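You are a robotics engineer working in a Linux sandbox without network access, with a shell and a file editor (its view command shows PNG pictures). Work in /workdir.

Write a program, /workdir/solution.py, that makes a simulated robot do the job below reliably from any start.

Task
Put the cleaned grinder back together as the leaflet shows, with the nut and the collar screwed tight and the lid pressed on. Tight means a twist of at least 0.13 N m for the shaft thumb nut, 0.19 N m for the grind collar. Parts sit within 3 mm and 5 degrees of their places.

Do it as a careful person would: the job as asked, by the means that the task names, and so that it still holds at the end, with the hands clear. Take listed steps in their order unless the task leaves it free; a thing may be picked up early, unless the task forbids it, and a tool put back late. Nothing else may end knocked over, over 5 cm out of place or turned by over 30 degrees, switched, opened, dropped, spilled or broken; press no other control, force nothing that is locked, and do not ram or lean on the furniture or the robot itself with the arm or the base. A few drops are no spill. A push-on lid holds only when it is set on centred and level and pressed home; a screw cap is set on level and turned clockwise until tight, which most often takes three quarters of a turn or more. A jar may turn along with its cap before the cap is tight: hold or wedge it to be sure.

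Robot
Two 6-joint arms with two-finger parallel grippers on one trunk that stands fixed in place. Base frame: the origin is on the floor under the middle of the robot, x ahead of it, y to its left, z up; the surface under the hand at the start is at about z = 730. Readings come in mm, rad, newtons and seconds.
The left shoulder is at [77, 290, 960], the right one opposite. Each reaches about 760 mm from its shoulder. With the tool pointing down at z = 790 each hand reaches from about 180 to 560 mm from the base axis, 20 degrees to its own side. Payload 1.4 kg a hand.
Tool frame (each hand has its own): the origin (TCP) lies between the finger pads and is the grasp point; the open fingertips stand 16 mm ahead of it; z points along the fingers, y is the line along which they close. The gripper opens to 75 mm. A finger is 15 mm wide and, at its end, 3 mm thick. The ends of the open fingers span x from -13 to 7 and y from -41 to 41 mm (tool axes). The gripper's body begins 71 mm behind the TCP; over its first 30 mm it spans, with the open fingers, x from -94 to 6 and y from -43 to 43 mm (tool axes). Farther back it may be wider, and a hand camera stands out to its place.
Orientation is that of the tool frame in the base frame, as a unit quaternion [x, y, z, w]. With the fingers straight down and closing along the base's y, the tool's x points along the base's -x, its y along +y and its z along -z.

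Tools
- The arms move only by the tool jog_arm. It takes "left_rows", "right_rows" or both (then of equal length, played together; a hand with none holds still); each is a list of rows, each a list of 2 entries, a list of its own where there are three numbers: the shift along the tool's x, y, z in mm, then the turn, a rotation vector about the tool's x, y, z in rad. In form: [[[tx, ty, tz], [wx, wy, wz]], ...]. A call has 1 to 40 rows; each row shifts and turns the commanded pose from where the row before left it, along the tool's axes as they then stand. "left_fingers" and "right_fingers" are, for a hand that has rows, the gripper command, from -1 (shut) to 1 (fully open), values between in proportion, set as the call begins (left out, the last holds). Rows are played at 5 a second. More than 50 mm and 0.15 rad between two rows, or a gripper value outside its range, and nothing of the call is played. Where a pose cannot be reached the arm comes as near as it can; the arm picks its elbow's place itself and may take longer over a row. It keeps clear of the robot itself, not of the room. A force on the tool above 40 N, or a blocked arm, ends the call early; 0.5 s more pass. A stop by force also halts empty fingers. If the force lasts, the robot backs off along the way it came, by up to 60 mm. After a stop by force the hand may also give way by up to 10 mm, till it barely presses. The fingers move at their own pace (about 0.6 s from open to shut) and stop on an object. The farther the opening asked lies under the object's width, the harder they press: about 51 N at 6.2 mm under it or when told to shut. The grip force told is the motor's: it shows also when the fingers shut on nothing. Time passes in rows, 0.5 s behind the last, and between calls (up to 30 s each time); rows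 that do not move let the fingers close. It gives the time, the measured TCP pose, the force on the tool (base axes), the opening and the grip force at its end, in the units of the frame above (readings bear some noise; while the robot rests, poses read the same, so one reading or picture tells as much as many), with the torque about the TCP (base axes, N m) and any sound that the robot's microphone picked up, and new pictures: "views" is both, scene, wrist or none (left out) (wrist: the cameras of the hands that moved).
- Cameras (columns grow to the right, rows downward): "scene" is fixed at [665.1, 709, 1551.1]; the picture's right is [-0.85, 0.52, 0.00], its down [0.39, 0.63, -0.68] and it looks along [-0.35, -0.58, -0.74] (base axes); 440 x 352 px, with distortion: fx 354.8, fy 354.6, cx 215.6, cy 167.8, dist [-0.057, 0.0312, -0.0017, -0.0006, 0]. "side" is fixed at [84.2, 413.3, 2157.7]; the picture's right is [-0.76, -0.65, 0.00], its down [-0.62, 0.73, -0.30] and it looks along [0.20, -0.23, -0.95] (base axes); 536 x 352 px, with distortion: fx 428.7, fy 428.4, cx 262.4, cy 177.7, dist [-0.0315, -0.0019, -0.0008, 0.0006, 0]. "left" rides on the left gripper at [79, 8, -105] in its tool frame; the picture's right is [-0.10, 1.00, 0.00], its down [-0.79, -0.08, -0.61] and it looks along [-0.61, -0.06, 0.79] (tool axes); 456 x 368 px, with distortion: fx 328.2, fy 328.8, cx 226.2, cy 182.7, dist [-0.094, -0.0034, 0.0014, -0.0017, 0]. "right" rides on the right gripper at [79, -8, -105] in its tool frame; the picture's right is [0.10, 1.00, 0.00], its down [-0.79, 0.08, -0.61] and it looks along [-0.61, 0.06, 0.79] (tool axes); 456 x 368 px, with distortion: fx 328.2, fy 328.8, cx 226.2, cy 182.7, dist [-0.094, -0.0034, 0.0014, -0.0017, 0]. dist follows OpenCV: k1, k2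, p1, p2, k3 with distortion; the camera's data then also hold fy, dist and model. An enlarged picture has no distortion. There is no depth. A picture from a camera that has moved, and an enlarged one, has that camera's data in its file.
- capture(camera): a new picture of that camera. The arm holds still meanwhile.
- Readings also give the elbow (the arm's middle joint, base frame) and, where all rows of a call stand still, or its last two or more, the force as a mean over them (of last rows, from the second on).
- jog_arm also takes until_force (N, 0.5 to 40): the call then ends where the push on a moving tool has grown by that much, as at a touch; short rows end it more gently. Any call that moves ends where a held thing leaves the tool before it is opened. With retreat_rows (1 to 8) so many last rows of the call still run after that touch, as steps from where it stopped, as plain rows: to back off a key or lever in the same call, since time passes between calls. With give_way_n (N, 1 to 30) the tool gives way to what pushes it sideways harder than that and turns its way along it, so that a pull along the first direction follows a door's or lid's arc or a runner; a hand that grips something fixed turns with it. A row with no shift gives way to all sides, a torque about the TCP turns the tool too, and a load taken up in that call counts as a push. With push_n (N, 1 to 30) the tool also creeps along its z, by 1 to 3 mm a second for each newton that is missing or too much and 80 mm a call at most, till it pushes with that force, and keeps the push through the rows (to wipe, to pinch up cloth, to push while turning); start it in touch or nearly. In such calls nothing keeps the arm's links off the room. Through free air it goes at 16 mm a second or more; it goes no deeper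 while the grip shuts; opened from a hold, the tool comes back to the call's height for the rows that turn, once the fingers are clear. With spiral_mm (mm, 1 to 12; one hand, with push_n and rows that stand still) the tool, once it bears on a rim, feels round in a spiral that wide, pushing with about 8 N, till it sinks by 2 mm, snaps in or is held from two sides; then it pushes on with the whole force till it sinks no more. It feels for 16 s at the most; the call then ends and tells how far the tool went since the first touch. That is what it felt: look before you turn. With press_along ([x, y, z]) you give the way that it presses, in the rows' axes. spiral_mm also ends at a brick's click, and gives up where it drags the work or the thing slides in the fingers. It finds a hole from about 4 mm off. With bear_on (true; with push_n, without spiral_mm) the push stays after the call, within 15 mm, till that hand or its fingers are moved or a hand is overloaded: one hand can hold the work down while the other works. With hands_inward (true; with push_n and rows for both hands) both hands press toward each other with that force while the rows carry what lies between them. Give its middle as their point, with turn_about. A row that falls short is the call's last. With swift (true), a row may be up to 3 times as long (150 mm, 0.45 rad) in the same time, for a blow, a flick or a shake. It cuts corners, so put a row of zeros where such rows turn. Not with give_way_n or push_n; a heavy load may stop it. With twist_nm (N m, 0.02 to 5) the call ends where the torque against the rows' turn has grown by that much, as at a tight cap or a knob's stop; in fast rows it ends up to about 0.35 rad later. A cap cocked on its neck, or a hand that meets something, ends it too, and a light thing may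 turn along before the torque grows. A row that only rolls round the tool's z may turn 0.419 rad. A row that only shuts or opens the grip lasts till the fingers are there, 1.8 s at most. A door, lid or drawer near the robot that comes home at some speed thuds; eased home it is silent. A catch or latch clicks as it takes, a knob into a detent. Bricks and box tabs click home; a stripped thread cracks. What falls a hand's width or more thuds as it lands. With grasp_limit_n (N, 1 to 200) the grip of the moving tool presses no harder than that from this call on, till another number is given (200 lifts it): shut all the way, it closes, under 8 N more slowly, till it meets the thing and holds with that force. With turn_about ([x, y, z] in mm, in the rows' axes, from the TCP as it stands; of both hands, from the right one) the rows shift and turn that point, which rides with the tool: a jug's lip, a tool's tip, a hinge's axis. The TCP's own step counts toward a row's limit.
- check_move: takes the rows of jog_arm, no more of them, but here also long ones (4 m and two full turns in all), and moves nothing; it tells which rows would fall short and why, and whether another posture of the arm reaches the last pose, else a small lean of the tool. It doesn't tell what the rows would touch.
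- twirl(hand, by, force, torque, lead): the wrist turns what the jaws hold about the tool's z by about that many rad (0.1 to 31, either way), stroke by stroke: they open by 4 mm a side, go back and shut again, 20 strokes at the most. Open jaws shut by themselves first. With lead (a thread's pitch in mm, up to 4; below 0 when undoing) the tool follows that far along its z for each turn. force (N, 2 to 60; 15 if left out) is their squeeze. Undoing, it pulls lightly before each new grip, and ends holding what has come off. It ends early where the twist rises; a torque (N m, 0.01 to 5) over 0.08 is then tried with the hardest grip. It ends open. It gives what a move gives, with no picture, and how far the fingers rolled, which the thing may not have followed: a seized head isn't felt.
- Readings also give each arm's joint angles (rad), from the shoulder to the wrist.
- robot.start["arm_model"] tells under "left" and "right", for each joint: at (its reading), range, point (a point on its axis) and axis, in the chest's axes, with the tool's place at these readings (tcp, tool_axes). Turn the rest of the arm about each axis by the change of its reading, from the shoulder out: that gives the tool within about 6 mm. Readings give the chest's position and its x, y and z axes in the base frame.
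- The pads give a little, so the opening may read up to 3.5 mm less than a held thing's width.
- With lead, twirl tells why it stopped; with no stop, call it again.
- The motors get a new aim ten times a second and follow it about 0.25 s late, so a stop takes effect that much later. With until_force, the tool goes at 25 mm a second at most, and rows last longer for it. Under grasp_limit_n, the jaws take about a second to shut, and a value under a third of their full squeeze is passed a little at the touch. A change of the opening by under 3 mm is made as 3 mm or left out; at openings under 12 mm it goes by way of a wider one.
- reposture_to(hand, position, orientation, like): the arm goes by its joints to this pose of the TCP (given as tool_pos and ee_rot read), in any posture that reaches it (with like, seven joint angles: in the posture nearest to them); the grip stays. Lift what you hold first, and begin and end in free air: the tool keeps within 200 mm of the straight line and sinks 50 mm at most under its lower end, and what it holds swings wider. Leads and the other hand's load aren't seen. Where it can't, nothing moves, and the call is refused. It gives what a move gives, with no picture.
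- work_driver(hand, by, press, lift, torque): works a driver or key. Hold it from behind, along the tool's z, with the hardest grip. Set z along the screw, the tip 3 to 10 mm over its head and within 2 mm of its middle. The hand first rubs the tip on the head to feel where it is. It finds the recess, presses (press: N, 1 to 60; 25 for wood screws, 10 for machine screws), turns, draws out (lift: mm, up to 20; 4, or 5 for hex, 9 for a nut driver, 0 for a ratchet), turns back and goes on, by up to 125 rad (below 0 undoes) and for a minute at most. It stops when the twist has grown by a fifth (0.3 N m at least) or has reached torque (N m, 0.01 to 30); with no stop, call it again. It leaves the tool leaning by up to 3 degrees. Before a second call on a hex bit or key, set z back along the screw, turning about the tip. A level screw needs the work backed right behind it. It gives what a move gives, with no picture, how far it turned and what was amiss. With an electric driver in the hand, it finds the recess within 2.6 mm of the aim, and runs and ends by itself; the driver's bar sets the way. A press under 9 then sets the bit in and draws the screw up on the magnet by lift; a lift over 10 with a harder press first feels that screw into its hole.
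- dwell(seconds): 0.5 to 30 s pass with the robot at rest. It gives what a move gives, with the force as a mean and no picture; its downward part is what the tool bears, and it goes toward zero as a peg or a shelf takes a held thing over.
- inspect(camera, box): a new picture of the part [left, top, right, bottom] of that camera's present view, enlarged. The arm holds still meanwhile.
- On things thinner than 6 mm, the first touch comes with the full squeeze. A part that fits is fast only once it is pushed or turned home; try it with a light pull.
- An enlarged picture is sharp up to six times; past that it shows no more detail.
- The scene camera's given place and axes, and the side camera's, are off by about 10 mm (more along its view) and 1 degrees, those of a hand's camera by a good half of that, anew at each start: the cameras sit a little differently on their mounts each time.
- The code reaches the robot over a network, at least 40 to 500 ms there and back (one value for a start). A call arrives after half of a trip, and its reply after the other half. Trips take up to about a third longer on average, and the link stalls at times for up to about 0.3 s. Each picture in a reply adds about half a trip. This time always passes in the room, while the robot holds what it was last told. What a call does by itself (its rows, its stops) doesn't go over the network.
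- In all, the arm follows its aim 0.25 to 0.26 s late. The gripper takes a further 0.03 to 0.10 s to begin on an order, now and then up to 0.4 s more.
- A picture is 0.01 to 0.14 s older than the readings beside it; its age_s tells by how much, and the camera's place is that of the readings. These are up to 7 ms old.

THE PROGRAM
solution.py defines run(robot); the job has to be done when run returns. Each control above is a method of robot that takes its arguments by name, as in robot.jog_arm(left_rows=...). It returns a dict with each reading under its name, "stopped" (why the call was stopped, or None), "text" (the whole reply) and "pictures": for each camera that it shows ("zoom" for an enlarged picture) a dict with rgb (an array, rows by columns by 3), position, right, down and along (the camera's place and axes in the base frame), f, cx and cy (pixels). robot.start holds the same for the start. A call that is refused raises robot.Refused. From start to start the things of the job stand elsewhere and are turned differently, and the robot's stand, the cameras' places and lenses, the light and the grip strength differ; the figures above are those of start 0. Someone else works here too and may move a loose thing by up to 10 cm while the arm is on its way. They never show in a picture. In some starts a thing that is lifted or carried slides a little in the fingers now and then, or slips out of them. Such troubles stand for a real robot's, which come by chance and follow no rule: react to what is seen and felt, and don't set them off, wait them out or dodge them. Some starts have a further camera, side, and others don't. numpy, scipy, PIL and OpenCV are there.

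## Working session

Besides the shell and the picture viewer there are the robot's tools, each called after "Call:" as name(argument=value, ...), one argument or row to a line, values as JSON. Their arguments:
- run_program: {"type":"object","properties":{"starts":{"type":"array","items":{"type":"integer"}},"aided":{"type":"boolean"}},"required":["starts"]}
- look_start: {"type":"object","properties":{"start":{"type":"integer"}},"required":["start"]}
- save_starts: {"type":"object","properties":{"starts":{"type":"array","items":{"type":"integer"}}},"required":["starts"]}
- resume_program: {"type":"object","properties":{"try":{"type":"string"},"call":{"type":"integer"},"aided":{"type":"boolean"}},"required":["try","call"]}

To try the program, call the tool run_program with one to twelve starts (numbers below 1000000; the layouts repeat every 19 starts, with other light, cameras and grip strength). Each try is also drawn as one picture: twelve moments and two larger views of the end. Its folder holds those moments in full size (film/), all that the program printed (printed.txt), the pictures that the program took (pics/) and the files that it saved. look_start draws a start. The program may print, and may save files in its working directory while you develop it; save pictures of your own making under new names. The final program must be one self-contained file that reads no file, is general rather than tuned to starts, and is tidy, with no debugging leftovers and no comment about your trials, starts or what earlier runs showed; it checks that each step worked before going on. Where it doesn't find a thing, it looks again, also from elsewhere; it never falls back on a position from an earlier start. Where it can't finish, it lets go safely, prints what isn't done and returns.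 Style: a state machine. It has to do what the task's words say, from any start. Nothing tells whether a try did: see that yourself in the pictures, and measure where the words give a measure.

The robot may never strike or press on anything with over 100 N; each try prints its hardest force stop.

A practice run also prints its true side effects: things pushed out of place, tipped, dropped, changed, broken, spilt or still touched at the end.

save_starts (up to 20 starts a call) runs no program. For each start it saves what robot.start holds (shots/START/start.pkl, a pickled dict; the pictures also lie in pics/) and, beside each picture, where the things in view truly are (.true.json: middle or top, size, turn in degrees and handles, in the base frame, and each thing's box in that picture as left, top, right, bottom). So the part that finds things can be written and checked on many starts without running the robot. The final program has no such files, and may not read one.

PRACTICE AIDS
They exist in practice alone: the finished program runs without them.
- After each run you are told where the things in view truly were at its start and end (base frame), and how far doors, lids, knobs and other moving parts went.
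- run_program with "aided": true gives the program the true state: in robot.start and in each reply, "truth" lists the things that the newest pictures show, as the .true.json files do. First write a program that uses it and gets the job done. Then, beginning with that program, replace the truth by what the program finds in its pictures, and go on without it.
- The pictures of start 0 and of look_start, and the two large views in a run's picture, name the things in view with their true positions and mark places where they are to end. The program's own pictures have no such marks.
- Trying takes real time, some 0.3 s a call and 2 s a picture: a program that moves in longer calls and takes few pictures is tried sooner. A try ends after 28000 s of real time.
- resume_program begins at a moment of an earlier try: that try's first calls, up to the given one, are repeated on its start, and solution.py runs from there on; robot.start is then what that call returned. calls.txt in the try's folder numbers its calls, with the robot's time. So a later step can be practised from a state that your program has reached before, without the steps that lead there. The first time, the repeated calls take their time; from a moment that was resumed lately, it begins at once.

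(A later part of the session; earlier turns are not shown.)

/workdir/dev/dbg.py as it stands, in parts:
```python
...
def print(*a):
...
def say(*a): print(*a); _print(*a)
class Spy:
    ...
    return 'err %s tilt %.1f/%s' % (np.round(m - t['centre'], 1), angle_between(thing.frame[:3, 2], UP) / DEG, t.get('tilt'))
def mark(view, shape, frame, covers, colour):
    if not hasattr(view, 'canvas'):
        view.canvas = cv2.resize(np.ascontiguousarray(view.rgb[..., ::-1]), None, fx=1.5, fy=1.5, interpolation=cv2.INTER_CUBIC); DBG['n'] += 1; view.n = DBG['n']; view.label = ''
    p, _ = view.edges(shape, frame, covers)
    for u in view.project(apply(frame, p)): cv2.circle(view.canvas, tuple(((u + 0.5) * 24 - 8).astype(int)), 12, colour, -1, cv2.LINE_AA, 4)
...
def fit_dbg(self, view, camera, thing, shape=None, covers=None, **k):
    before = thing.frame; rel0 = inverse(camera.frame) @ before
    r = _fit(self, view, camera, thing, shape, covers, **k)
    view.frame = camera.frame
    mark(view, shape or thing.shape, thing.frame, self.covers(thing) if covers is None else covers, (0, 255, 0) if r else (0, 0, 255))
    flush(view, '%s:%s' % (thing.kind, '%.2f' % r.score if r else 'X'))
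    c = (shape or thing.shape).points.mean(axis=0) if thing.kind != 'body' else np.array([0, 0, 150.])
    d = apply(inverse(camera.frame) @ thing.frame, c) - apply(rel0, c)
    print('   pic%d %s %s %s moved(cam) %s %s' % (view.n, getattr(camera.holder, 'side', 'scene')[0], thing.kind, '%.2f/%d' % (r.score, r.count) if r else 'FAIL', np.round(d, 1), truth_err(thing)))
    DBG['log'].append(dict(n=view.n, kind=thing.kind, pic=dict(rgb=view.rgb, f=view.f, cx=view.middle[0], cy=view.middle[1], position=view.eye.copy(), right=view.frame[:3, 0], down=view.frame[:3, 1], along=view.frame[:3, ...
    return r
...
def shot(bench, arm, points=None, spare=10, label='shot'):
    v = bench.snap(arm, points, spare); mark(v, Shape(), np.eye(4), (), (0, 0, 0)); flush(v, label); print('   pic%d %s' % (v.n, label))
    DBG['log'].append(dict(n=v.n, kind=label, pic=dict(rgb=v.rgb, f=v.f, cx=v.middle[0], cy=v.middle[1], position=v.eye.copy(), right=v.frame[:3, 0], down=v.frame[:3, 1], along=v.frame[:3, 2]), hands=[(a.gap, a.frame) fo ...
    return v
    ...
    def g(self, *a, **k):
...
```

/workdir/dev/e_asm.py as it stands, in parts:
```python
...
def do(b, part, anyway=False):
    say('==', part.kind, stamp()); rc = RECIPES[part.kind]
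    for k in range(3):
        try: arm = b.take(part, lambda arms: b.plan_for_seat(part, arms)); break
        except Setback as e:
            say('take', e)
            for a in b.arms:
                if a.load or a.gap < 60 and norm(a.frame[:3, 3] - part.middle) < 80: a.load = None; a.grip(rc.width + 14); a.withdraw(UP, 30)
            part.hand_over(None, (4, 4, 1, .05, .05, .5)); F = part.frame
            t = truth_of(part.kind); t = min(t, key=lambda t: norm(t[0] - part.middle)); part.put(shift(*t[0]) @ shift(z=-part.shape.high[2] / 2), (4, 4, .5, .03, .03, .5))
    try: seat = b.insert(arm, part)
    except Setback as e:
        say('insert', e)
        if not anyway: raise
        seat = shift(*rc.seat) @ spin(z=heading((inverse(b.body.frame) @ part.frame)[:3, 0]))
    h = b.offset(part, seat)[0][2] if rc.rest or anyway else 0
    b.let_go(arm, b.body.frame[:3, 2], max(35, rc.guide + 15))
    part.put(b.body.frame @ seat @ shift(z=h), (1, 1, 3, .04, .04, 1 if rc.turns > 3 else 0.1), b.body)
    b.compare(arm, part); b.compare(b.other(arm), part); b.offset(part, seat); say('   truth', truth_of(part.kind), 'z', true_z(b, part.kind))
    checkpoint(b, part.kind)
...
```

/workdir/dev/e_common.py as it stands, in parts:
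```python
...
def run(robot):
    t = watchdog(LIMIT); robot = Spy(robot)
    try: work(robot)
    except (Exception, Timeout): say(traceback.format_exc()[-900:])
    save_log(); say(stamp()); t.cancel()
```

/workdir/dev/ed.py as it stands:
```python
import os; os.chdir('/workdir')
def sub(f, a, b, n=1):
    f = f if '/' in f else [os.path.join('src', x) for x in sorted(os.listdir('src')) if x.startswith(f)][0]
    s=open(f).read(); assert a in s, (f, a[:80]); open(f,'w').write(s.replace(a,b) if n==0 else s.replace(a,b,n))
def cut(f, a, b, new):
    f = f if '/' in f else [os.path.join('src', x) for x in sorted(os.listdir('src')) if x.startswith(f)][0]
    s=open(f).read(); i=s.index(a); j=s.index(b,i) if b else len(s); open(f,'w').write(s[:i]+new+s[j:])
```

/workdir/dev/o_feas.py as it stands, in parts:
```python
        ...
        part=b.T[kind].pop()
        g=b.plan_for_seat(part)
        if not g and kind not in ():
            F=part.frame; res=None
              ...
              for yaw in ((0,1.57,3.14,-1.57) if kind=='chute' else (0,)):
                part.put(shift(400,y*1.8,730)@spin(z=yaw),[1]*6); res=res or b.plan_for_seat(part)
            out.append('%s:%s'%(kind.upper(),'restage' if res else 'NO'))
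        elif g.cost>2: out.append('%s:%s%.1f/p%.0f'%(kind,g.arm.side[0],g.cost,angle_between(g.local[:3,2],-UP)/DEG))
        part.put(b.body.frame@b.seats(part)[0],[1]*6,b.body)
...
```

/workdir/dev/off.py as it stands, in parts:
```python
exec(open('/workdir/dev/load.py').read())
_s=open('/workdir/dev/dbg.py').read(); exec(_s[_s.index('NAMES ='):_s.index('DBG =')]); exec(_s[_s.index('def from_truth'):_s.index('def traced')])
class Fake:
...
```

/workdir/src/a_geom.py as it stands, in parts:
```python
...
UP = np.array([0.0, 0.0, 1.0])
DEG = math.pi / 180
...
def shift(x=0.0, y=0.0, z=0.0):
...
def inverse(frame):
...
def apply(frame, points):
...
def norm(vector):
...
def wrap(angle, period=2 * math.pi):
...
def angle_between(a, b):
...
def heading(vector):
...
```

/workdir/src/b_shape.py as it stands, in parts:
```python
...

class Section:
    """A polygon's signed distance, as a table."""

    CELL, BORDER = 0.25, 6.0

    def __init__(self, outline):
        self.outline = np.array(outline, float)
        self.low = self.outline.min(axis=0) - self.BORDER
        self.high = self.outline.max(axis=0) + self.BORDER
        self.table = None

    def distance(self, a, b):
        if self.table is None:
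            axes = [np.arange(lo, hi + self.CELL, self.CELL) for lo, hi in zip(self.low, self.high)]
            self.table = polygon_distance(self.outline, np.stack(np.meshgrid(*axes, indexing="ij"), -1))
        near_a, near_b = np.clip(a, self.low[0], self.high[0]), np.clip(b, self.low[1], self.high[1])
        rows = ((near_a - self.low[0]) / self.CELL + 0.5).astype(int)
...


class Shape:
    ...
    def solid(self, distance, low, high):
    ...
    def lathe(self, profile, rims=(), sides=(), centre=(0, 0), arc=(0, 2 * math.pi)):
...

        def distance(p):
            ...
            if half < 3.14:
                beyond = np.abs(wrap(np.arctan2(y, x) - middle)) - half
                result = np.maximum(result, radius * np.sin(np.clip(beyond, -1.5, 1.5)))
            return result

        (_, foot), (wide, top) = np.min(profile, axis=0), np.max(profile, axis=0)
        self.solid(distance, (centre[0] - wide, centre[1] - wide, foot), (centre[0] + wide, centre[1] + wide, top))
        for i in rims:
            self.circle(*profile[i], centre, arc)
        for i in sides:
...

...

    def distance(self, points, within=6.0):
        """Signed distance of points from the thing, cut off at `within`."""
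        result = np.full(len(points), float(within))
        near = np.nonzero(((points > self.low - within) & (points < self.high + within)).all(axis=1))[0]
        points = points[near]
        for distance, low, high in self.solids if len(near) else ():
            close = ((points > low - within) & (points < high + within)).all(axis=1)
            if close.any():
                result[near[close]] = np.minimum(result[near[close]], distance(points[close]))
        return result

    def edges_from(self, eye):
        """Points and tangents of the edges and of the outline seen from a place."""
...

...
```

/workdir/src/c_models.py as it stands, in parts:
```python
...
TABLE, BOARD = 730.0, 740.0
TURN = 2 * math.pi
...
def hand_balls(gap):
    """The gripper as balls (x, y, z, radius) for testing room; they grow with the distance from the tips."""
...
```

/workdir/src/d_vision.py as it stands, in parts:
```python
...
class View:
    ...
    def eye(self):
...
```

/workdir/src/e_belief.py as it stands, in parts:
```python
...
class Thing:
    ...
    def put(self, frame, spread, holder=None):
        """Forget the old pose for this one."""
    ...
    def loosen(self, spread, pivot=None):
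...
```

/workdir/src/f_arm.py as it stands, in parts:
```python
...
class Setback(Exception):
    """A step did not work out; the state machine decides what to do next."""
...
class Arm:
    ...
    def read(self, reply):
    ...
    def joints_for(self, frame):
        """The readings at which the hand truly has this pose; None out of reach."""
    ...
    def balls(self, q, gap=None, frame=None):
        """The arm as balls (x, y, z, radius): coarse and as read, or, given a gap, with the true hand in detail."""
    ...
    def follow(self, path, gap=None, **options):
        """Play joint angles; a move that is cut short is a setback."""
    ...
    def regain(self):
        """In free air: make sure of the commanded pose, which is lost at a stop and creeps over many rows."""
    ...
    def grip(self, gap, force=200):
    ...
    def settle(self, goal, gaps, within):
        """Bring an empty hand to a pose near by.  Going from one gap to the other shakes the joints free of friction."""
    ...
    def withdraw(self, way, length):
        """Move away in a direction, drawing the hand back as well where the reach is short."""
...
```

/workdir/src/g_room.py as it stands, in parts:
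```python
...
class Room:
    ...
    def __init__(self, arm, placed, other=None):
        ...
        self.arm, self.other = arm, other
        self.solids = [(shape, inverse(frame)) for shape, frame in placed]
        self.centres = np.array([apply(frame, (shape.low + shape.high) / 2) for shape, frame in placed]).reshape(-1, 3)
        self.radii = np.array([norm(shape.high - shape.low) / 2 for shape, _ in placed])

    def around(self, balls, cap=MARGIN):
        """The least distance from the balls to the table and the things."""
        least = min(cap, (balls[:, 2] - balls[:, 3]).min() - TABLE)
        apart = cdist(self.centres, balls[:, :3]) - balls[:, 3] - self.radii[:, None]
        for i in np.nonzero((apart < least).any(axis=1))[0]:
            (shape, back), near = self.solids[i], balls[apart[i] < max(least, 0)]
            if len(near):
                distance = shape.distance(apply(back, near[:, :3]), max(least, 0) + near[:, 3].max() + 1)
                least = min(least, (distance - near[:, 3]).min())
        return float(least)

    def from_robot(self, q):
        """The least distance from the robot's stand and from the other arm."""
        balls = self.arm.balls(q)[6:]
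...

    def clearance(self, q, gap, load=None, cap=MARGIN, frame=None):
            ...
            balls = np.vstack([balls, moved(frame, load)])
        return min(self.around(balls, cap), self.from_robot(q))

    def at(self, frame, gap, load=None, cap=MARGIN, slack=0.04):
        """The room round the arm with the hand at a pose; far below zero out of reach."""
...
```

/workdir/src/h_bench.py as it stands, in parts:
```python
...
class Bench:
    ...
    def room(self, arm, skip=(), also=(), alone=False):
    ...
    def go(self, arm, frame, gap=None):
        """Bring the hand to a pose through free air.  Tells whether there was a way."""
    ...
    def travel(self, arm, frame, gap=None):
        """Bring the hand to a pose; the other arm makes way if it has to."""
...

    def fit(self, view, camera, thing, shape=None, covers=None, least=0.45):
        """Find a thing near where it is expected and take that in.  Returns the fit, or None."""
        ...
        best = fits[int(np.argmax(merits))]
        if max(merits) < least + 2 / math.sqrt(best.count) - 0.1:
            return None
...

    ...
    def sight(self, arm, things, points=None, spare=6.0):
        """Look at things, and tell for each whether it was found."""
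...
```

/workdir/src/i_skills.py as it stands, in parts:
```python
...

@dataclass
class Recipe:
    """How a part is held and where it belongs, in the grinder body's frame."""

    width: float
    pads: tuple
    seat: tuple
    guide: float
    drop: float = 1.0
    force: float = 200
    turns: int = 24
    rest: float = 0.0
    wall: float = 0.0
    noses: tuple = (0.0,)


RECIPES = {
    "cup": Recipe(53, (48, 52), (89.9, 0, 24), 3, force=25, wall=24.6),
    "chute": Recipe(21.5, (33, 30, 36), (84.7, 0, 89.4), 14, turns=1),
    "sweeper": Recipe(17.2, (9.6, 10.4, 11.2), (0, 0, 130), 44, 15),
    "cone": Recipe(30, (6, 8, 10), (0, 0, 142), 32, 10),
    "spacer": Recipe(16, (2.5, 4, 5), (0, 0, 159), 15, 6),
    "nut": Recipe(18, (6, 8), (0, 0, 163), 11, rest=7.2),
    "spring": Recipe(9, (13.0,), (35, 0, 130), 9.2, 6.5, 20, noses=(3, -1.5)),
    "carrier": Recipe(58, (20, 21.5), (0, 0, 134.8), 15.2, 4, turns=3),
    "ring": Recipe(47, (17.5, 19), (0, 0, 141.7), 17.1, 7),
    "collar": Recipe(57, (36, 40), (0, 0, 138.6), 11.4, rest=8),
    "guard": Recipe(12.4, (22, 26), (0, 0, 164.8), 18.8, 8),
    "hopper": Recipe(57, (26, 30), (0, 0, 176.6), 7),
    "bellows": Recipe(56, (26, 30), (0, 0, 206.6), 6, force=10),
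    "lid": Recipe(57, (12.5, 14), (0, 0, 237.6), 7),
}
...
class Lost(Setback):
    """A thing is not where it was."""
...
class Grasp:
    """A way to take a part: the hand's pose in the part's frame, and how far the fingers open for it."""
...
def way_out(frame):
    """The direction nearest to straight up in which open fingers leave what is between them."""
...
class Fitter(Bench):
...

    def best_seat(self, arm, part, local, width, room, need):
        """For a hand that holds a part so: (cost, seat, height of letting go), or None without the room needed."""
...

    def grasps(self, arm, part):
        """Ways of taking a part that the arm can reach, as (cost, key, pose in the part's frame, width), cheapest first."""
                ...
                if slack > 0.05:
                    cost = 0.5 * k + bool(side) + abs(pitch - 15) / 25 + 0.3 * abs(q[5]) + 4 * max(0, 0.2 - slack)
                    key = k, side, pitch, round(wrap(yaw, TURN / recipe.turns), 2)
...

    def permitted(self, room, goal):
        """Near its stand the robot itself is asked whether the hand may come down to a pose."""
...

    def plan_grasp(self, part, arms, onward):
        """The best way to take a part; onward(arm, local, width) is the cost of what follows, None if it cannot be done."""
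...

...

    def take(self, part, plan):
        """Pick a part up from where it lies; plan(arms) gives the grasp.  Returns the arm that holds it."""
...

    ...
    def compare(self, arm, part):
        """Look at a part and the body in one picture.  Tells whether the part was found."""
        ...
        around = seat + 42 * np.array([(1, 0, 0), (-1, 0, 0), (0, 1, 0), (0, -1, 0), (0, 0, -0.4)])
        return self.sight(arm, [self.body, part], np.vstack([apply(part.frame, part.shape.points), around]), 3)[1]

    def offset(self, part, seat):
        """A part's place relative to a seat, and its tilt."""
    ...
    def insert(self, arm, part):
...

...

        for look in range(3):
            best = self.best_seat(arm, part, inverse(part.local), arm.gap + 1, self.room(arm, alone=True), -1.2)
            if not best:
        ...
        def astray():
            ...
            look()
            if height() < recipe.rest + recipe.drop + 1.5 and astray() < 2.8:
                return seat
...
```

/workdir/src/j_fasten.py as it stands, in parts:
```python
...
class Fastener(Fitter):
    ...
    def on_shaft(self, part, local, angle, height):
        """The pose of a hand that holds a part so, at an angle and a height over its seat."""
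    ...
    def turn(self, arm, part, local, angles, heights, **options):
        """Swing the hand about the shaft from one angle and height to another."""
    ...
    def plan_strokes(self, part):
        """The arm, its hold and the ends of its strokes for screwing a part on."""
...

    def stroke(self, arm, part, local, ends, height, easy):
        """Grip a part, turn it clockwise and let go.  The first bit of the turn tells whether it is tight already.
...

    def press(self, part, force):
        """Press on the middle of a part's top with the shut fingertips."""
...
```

```bash
cd /workdir; python3 - <<'E'
exec(open('/workdir/dev/ed.py').read())
cut('b_','    def distance(self, points, within=6.0):','    def edges_from(','''    def distance(self, points, within=6.0):
        """Signed distance of points from the thing, cut off at `within`: one number, or one for each point."""
        result = np.zeros(len(points)) + within
        near = np.nonzero(beyond(points, self.low, self.high) < result)[0]
        points = points[near]
        for distance, low, high in self.solids if len(near) else ():
            close = beyond(points, low, high) < np.maximum(result[near], 0)
            if close.any():
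                result[near[close]] = np.minimum(result[near[close]], distance(points[close]))
        return result

''')
sub('b_','''class Section:''','''def beyond(points, low, high):
    """How far points lie outside a box along one of its axes."""
    apart = np.abs(points - (low + high) / 2) - (high - low) / 2
    return np.maximum(np.maximum(apart[:, 0], apart[:, 1]), apart[:, 2])


class Section:''')
sub('b_','''                beyond = np.abs(wrap(np.arctan2(y, x) - middle)) - half
                result = np.maximum(result, radius * np.sin(np.clip(beyond, -1.5, 1.5)))''','''                aside = np.abs(wrap(np.arctan2(y, x) - middle)) - half
                aside = radius * np.sin(np.clip(aside, -1.5, 1.5))
                result = np.where((result > 0) & (aside > 0), np.hypot(result, aside), np.maximum(result, aside))''')
sub('b_','''        (_, foot), (wide, top) = np.min(profile, axis=0), np.max(profile, axis=0)
        self.solid(distance, (centre[0] - wide, centre[1] - wide, foot), (centre[0] + wide, centre[1] + wide, top))
''','''        extent = [(centre[0] + r * math.cos(angle), centre[1] + r * math.sin(angle), z)
                  for r, z in profile for angle in np.linspace(*arc, 49)]
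        self.solid(distance, np.min(extent, axis=0), np.max(extent, axis=0))
''')
cut('g_','        self.solids = [(shape','    def from_robot(','''        self.solids = [(shape, inverse(frame)) for shape, frame in placed]
        corners = np.array([apply(frame, list(itertools.product(*zip(shape.low, shape.high)))) for shape, frame in placed])
        self.lows, self.highs = corners.reshape(-1, 8, 3).min(axis=1), corners.reshape(-1, 8, 3).max(axis=1)

    def spaces(self, frames, balls, cap=MARGIN):
        """For each pose, the least distance from balls carried there to the table and the things."""
        frames = np.reshape(frames, (-1, 4, 4))
        points = (balls[:, :3] @ frames[:, :3, :3].transpose(0, 2, 1) + frames[:, None, :3, 3]).reshape(-1, 3)
        radii = np.tile(balls[:, 3], len(frames))
        least = np.minimum(points[:, 2] - radii - TABLE, cap)
        low, high = (points.T - radii).min(axis=1) - cap, (points.T + radii).max(axis=1) + cap
        for i in np.nonzero(((self.lows < high) & (self.highs > low)).all(axis=1))[0]:
            shape, back = self.solids[i]
            least = np.minimum(least, shape.distance(apply(back, points), cap + radii) - radii)
        return least.reshape(len(frames), -1).min(axis=1)

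''')
sub('g_','return min(self.around(balls, cap), self.from_robot(q))','return min(self.spaces(np.eye(4), balls, cap)[0], self.from_robot(q))')
sub('h_','if max(merits) < least + 2 / math.sqrt(best.count) - 0.1:','if max(merits) < max(0.38 if thing.kind == "spring" else 0.45, 0.16 + 2 / math.sqrt(best.count)):')
sub('h_',', covers=None, least=0.45):',', covers=None):')

sub('i_','    noses: tuple = (0.0,)\n','    noses: tuple = (0.0,)\n    pitch: float = 15.0\n    room: float = 0.7\n')
sub('i_','9.2, 6.5, 20, noses=(3, -1.5))','9.2, 5.4, 20, noses=(3, -1.5), pitch=35, room=1.8)')
sub('i_','(0, 0, 138.6), 11.4, rest=8)','(0, 0, 141.5), 8.5, rest=5.1)')
sub('i_','(0, 0, 164.8)','(0, 0, 167.7)'); sub('i_','(0, 0, 176.6)','(0, 0, 179.5)'); sub('i_','(0, 0, 206.6)','(0, 0, 209.5)'); sub('i_','(0, 0, 237.6)','(0, 0, 240.5)')
sub('i_','(0, 0, 134.8), 15.2, 4','(0, 0, 135.5), 14.5, 4'); sub('i_','(0, 0, 141.7), 17.1, 7','(0, 0, 142.6), 17.1, 7')
cut('i_','    def best_seat(','    def grasps(','''    def best_seat(self, arm, part, local, width, room, strict):
        """For a hand that holds a part so: (cost, seat, height of letting go), or None.  A plan has to be strict."""
        recipe, body = RECIPES[part.kind], self.body.frame
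        drops = recipe.rest + np.linspace(0, recipe.drop, 4)
        heights = np.r_[drops, drops[-1] + 4, drops[-1] + 9, recipe.guide + 4]
        top = recipe.guide + 5 + arm.RUN_UP
        seats, costs = [], []
        for seat in self.seats(part):
            q = arm.joints_for(body @ seat @ shift(z=top) @ local)
            slack = arm.chain.slack(q)
            if slack > (0.09 if strict else 0.03):
                seats.append(seat)
                costs.append(0.4 * abs(q[5]) + 0.4 * abs(q[4] - math.pi / 2) + 5 * max(0, 0.16 - slack))
        if not seats:
            return None
        frames = body @ np.array(seats)[:, None] @ np.array([shift(z=height) for height in heights]) @ local
        spaces = room.spaces(frames, hand_balls(round(width + 5)), 4).reshape(len(seats), -1)
        spaces = np.minimum.accumulate(spaces[:, ::-1], axis=1)[:, :-5:-1]
        totals = np.c_[costs] + 0.15 * (4 - spaces) + 1.5 * np.maximum(0, recipe.room + 1 - spaces) + 0.05 * (drops - drops[0])
        totals[spaces < recipe.room - (0 if strict else 1.5)] = np.inf
        for i in np.argsort(totals.min(axis=1)):
            k = totals[i].argmin()
            if totals[i, k] < np.inf and min(room.at(body @ seats[i] @ shift(z=h) @ local, width + 5, cap=4, slack=0.02)
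                                             for h in (drops[k], top)) > min(spaces[i, k], 3) - 0.1:
                return totals[i, k], seats[i], drops[k]
        return None

''')
sub('i_','abs(pitch - 15) / 25','abs(pitch - recipe.pitch) / 25')
cut('i_','    def plan_grasp(','    def take(','''    def plan_grasp(self, part, arms, onward, costs):
        """The best way to take a part; onward(arm, local, width) is the cost of what follows, None if it cannot be done.

        Such costs are kept in `costs` for the next time.
        """
        frame, best = part.frame, None
        rooms = {arm: self.room(arm, alone=True) for arm in arms}
        for cost, key, local, width, arm in sorted(((*way, arm) for arm in arms for way in self.grasps(arm, part)),
                                                   key=lambda way: way[0]):
            if best and cost > best.cost - 0.4:
                break
            known = costs.get((arm, key), 0)
            if known is None or best and cost + known > best.cost:
                continue
            goal = frame @ local
            way = [shift(*(height * way_out(goal))) @ goal for height in (0, 8, 18, 30, self.HOVER + 5)]
            for extra, spare in ((0, 14), (0.5, 8)):
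                opening = min(75, width + spare)
                space = rooms[arm].spaces(way, hand_balls(round(opening)), 4).min()
                if space > 0.5 and (arm, key) not in costs:
                    costs[arm, key] = onward(arm, local, width)
                if space > 0.5 and costs[arm, key] is not None:
                    total = cost + extra + 0.25 * (4 - space) + costs[arm, key]
                    if ((not best or total < best.cost) and min(rooms[arm].at(end, opening) for end in way[::4]) > 0.5
                            and self.permitted(rooms[arm], goal)):
                        best = Grasp(arm, local, width, opening, total)
                if space > 1.5 or space < -6:
                    break
        return best

    def plan_for_seat(self, part):
        """A function that tells the best way for some arms to take a part straight to its place."""
        rooms, costs = {arm: self.room(arm, [part], alone=True) for arm in self.arms}, {}

        def onward(arm, local, width):
            best = self.best_seat(arm, part, local, width, rooms[arm], True)
            return best and best[0]

        return lambda arms: self.plan_grasp(part, arms, onward, costs)

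''')
sub('i_','self.room(arm, alone=True), -1.2)','self.room(arm, alone=True), False)')
sub('i_','and astray() < 2.8:','and astray() < min(2.8, recipe.width / 6):')
sub('i_','''        return self.sight(arm, [self.body, part], np.vstack([apply(part.frame, part.shape.points), around]), 3)[1]
''','''        points = np.vstack([apply(part.frame, part.shape.points), around])
        body, found = self.sight(arm, [self.body, part], points, 3)
        return found if body or not self.refind_body(arm) else self.sight(arm, [self.body, part], points, 3)[1]

    def refind_body(self, arm):
        """The body may have been pushed or turned: seek it more widely."""
        slant = angle_between(self.body.frame[:3, 2], UP)
        self.body.loosen((8, 8, 0.3 + 20 * slant, 0.002 + slant / 5, 0.002 + slant / 5, 0.15), (25, 0, 0))
        return self.sight(arm, [self.body])[0]
''')
cut('j_','@dataclass\nclass Thread','TIP = ','''@dataclass
class Thread:
    """A thread's lead and the grip that turns it.

    Near its end it is turned in pieces; it is tight once the wrist has lagged by so much more than usual so often.
    """

    lead: float
    force: float
    piece: float
    lag: float
    times: int


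THREADS = {"nut": Thread(1.25, 200, 0.45, 1.15 * DEG, 4), "collar": Thread(1.5, 35, 0.24, 2.2 * DEG, 2)}
''')
cut('j_','    def stroke(self,','    def press(','''    def stroke(self, arm, part, local, ends, height, hard):
        """Grip a part, turn it clockwise and let go.  Returns the angle reached and the wrist's last lag.

        With a lag given as `hard` it goes in pieces, and ends at the first that is as hard.
        """
        recipe, thread = RECIPES[part.kind], THREADS[part.kind]
        sink = 4 if height > recipe.rest - 0.6 else 0
        arm.grip(0, thread.force)
        if abs(arm.gap - recipe.width + 1) > 4:
            raise Setback(f"the fingers missed the {part.kind}")
        marks = np.linspace(*ends, 1 + math.ceil((ends[0] - ends[1]) / thread.piece) if hard else 2)
        heights = np.maximum(height - thread.lead * (ends[0] - marks) / TURN, 0) - sink
        for k in range(1, len(marks)):
            self.turn(arm, part, local, marks[k - 1:k + 1], heights[k - 1:k + 1], **({} if hard else {"twist_nm": 0.4}))
            lag = None if arm.adrift else self.lag(arm)
            if lag is None or hard and lag > hard:
                break
        arm.follow([arm.q])
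        arm.grip(recipe.width + 10)
        return wrap(heading((inverse(self.body.frame) @ arm.frame @ inverse(local))[:3, 0]) - marks[k]) + marks[k], lag

    def screw(self, part):
        """Screw a part on, stroke by stroke, till the wrist is wound up against it time and again."""
        recipe, thread = RECIPES[part.kind], THREADS[part.kind]
        arm, local, ends = self.plan_strokes(part)
        seat, way, gaps = shift(*recipe.seat), self.body.frame[:3, 2], (recipe.width + 14, recipe.width + 5)

        def height():
            return max(self.offset(part, seat)[0][2], 0)

        def start():
            return self.on_shaft(part, local, ends[0], height())

        self.travel(arm, shift(*(30 * way)) @ start(), recipe.width)
        arm.settle(shift(*(15 * way)) @ start(), gaps[::-1], 2.5)
        self.compare(arm, part)
        arm.settle(start(), gaps, 1.5)
        easy, turned, looked, tight, stopped = [0.7 * DEG], 0.0, 0.0, 0, False
        for _ in range(round((recipe.rest / thread.lead + 4) * TURN / (ends[0] - ends[1])) + 2 * thread.times):
            near = stopped or tight or height() < 0.9 + thread.lead * (ends[0] - ends[1]) / TURN
            hard = min(np.median(easy), 1.2 * DEG) + thread.lag if near else None
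            reached, lag = self.stroke(arm, part, local, ends, height(), hard)
            stopped = lag is None
            if not stopped and not near:
                easy.append(lag)
            tight += not stopped and bool(near) and lag > hard
            if tight == thread.times:
                return arm.withdraw(way, 35)
            turned += ends[0] - reached
            lower = max(height() - thread.lead * (ends[0] - reached) / TURN, 0)
            part.put(self.body.frame @ seat @ shift(z=lower), (0.2, 0.2, 0.6, 0.01, 0.01, 1), self.body)
            arm.regain()
            self.turn(arm, part, local, (reached, ends[0]), (lower, lower))
            if near or turned - looked > 0.9 * TURN:
                looked = turned
                self.body.loosen((0.5, 0.5, 0.05, 0.001, 0.001, 0.01))
                if not self.compare(arm, part):
                    raise Lost(part)
            if norm(start()[:3, 3] - arm.frame[:3, 3]) > 3:
                arm.settle(start(), gaps, 2.2)
        raise Setback(f"the {part.kind} does not get tight")

''')
sub('dev/e_asm.py',"lambda arms: b.plan_for_seat(part, arms)","b.plan_for_seat(part)")
sub('dev/o_feas.py',"g=b.plan_for_seat(part)\n","g=b.plan_for_seat(part)(b.arms)\n")
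sub('dev/o_feas.py',"res or b.plan_for_seat(part)","res or b.plan_for_seat(part)(b.arms)")
sub('dev/o_feas.py',"elif g.cost>2:","elif g.cost>2 or kind=='spring':")
sub('dev/e_common.py',"say(traceback.format_exc()[-900:])","print(traceback.format_exc()); say(traceback.format_exc().split('\\n')[-2][:200])")
sub('dev/dbg.py',"pic=dict(rgb=view.rgb,","pic=dict(jpg=jpg(view),")
sub('dev/dbg.py',"pic=dict(rgb=v.rgb,","pic=dict(jpg=jpg(v),")
sub('dev/dbg.py',"def mark(view","def jpg(v):\n    if not hasattr(v, 'jpg'): v.jpg = cv2.imencode('.jpg', v.rgb, [1, 96])[1]\n    return v.jpg\ndef mark(view")
E
cat dev/load.py; dev/build.sh; python3 -m cProfile -s tottime dev/o_feas.py "7,14,13" 16 2>&1 | head -32 | cut -c1-150
```

```text
import glob,pickle,sys,time
for f in sorted(glob.glob('/workdir/src/*.py')): exec(compile(open(f).read(),f,'exec'))
np.set_printoptions(precision=2,suppress=True,linewidth=200)
def getlog(n): return pickle.load(open(sorted(glob.glob('/workdir/runs/%s*'%n))[0]+'/log.pkl','rb'))
1874 solution.py
7 SPRING:NO SPRING:NO SPRING:NO guard:r2.1/p15 lid:? 49s
14 SPRING:NO SPRING:NO SPRING:NO lid:? 36s
13 sweeper:l2.8/p5 SPRING:NO SPRING:NO SPRING:NO lid:? 35s
         62336420 function calls (61826171 primitive calls) in 120.803 seconds

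   Ordered by: internal time

   ncalls  tottime  percall  cumtime  percall filename:lineno(function)
    82895   16.928    0.000   16.928    0.000 b_shape.py:20(beyond)
   511323   11.211    0.000   11.211    0.000 {method 'reduce' of 'numpy.ufunc' objects}
  1751180   10.200    0.000   10.200    0.000 {Rodrigues}
  1290191    9.754    0.000   10.102    0.000 a_geom.py:57(apply)
   129984    6.602    0.000   18.037    0.000 a_geom.py:131(links)
  3509466    5.551    0.000    7.641    0.000 _twodim_base_impl.py:176(eye)
     8460    4.078    0.000   47.170    0.006 g_room.py:17(spaces)
  3378285    4.037    0.000   11.347    0.000 a_geom.py:32(pose)
   255076    3.770    0.000   12.479    0.000 numeric.py:1556(cross)
   210749    3.750    0.000   12.672    0.000 a_geom.py:144(solve)
    26565    3.533    0.000   30.092    0.001 b_shape.py:143(distance)
       39    3.330    0.085    6.361    0.163 b_shape.py:5(polygon_distance)
   127531    3.101    0.000   28.411    0.000 f_arm.py:74(weights)
  1530499    2.996    0.000    4.739    0.000 numeric.py:1420(normalize_axis_tuple)
      126    2.154    0.017   47.105    0.374 i_skills.py:109(grasps)
   765228    2.112    0.000    7.758    0.000 numeric.py:1482(moveaxis)
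  2981116    1.649    0.000    1.649    0.000 {built-in method numpy.array}
   425751    1.605    0.000    3.022    0.000 a_geom.py:53(inverse)
   135345    1.602    0.000    2.311    0.000 _index_tricks_impl.py:344(__getitem__)
  3796575    1.578    0.000    1.578    0.000 {built-in method numpy.zeros}
   210743    1.445    0.000    7.290    0.000 f_arm.py:87(ends)
   210737    1.216    0.000   55.082    0.000 f_arm.py:100(joints_for)
  1751180    1.195    0.000   12.259    0.000 a_geom.py:24(rotation)
  8556350    0.916    0.000    0.916    0.000 {built-in method _operator.index}
```

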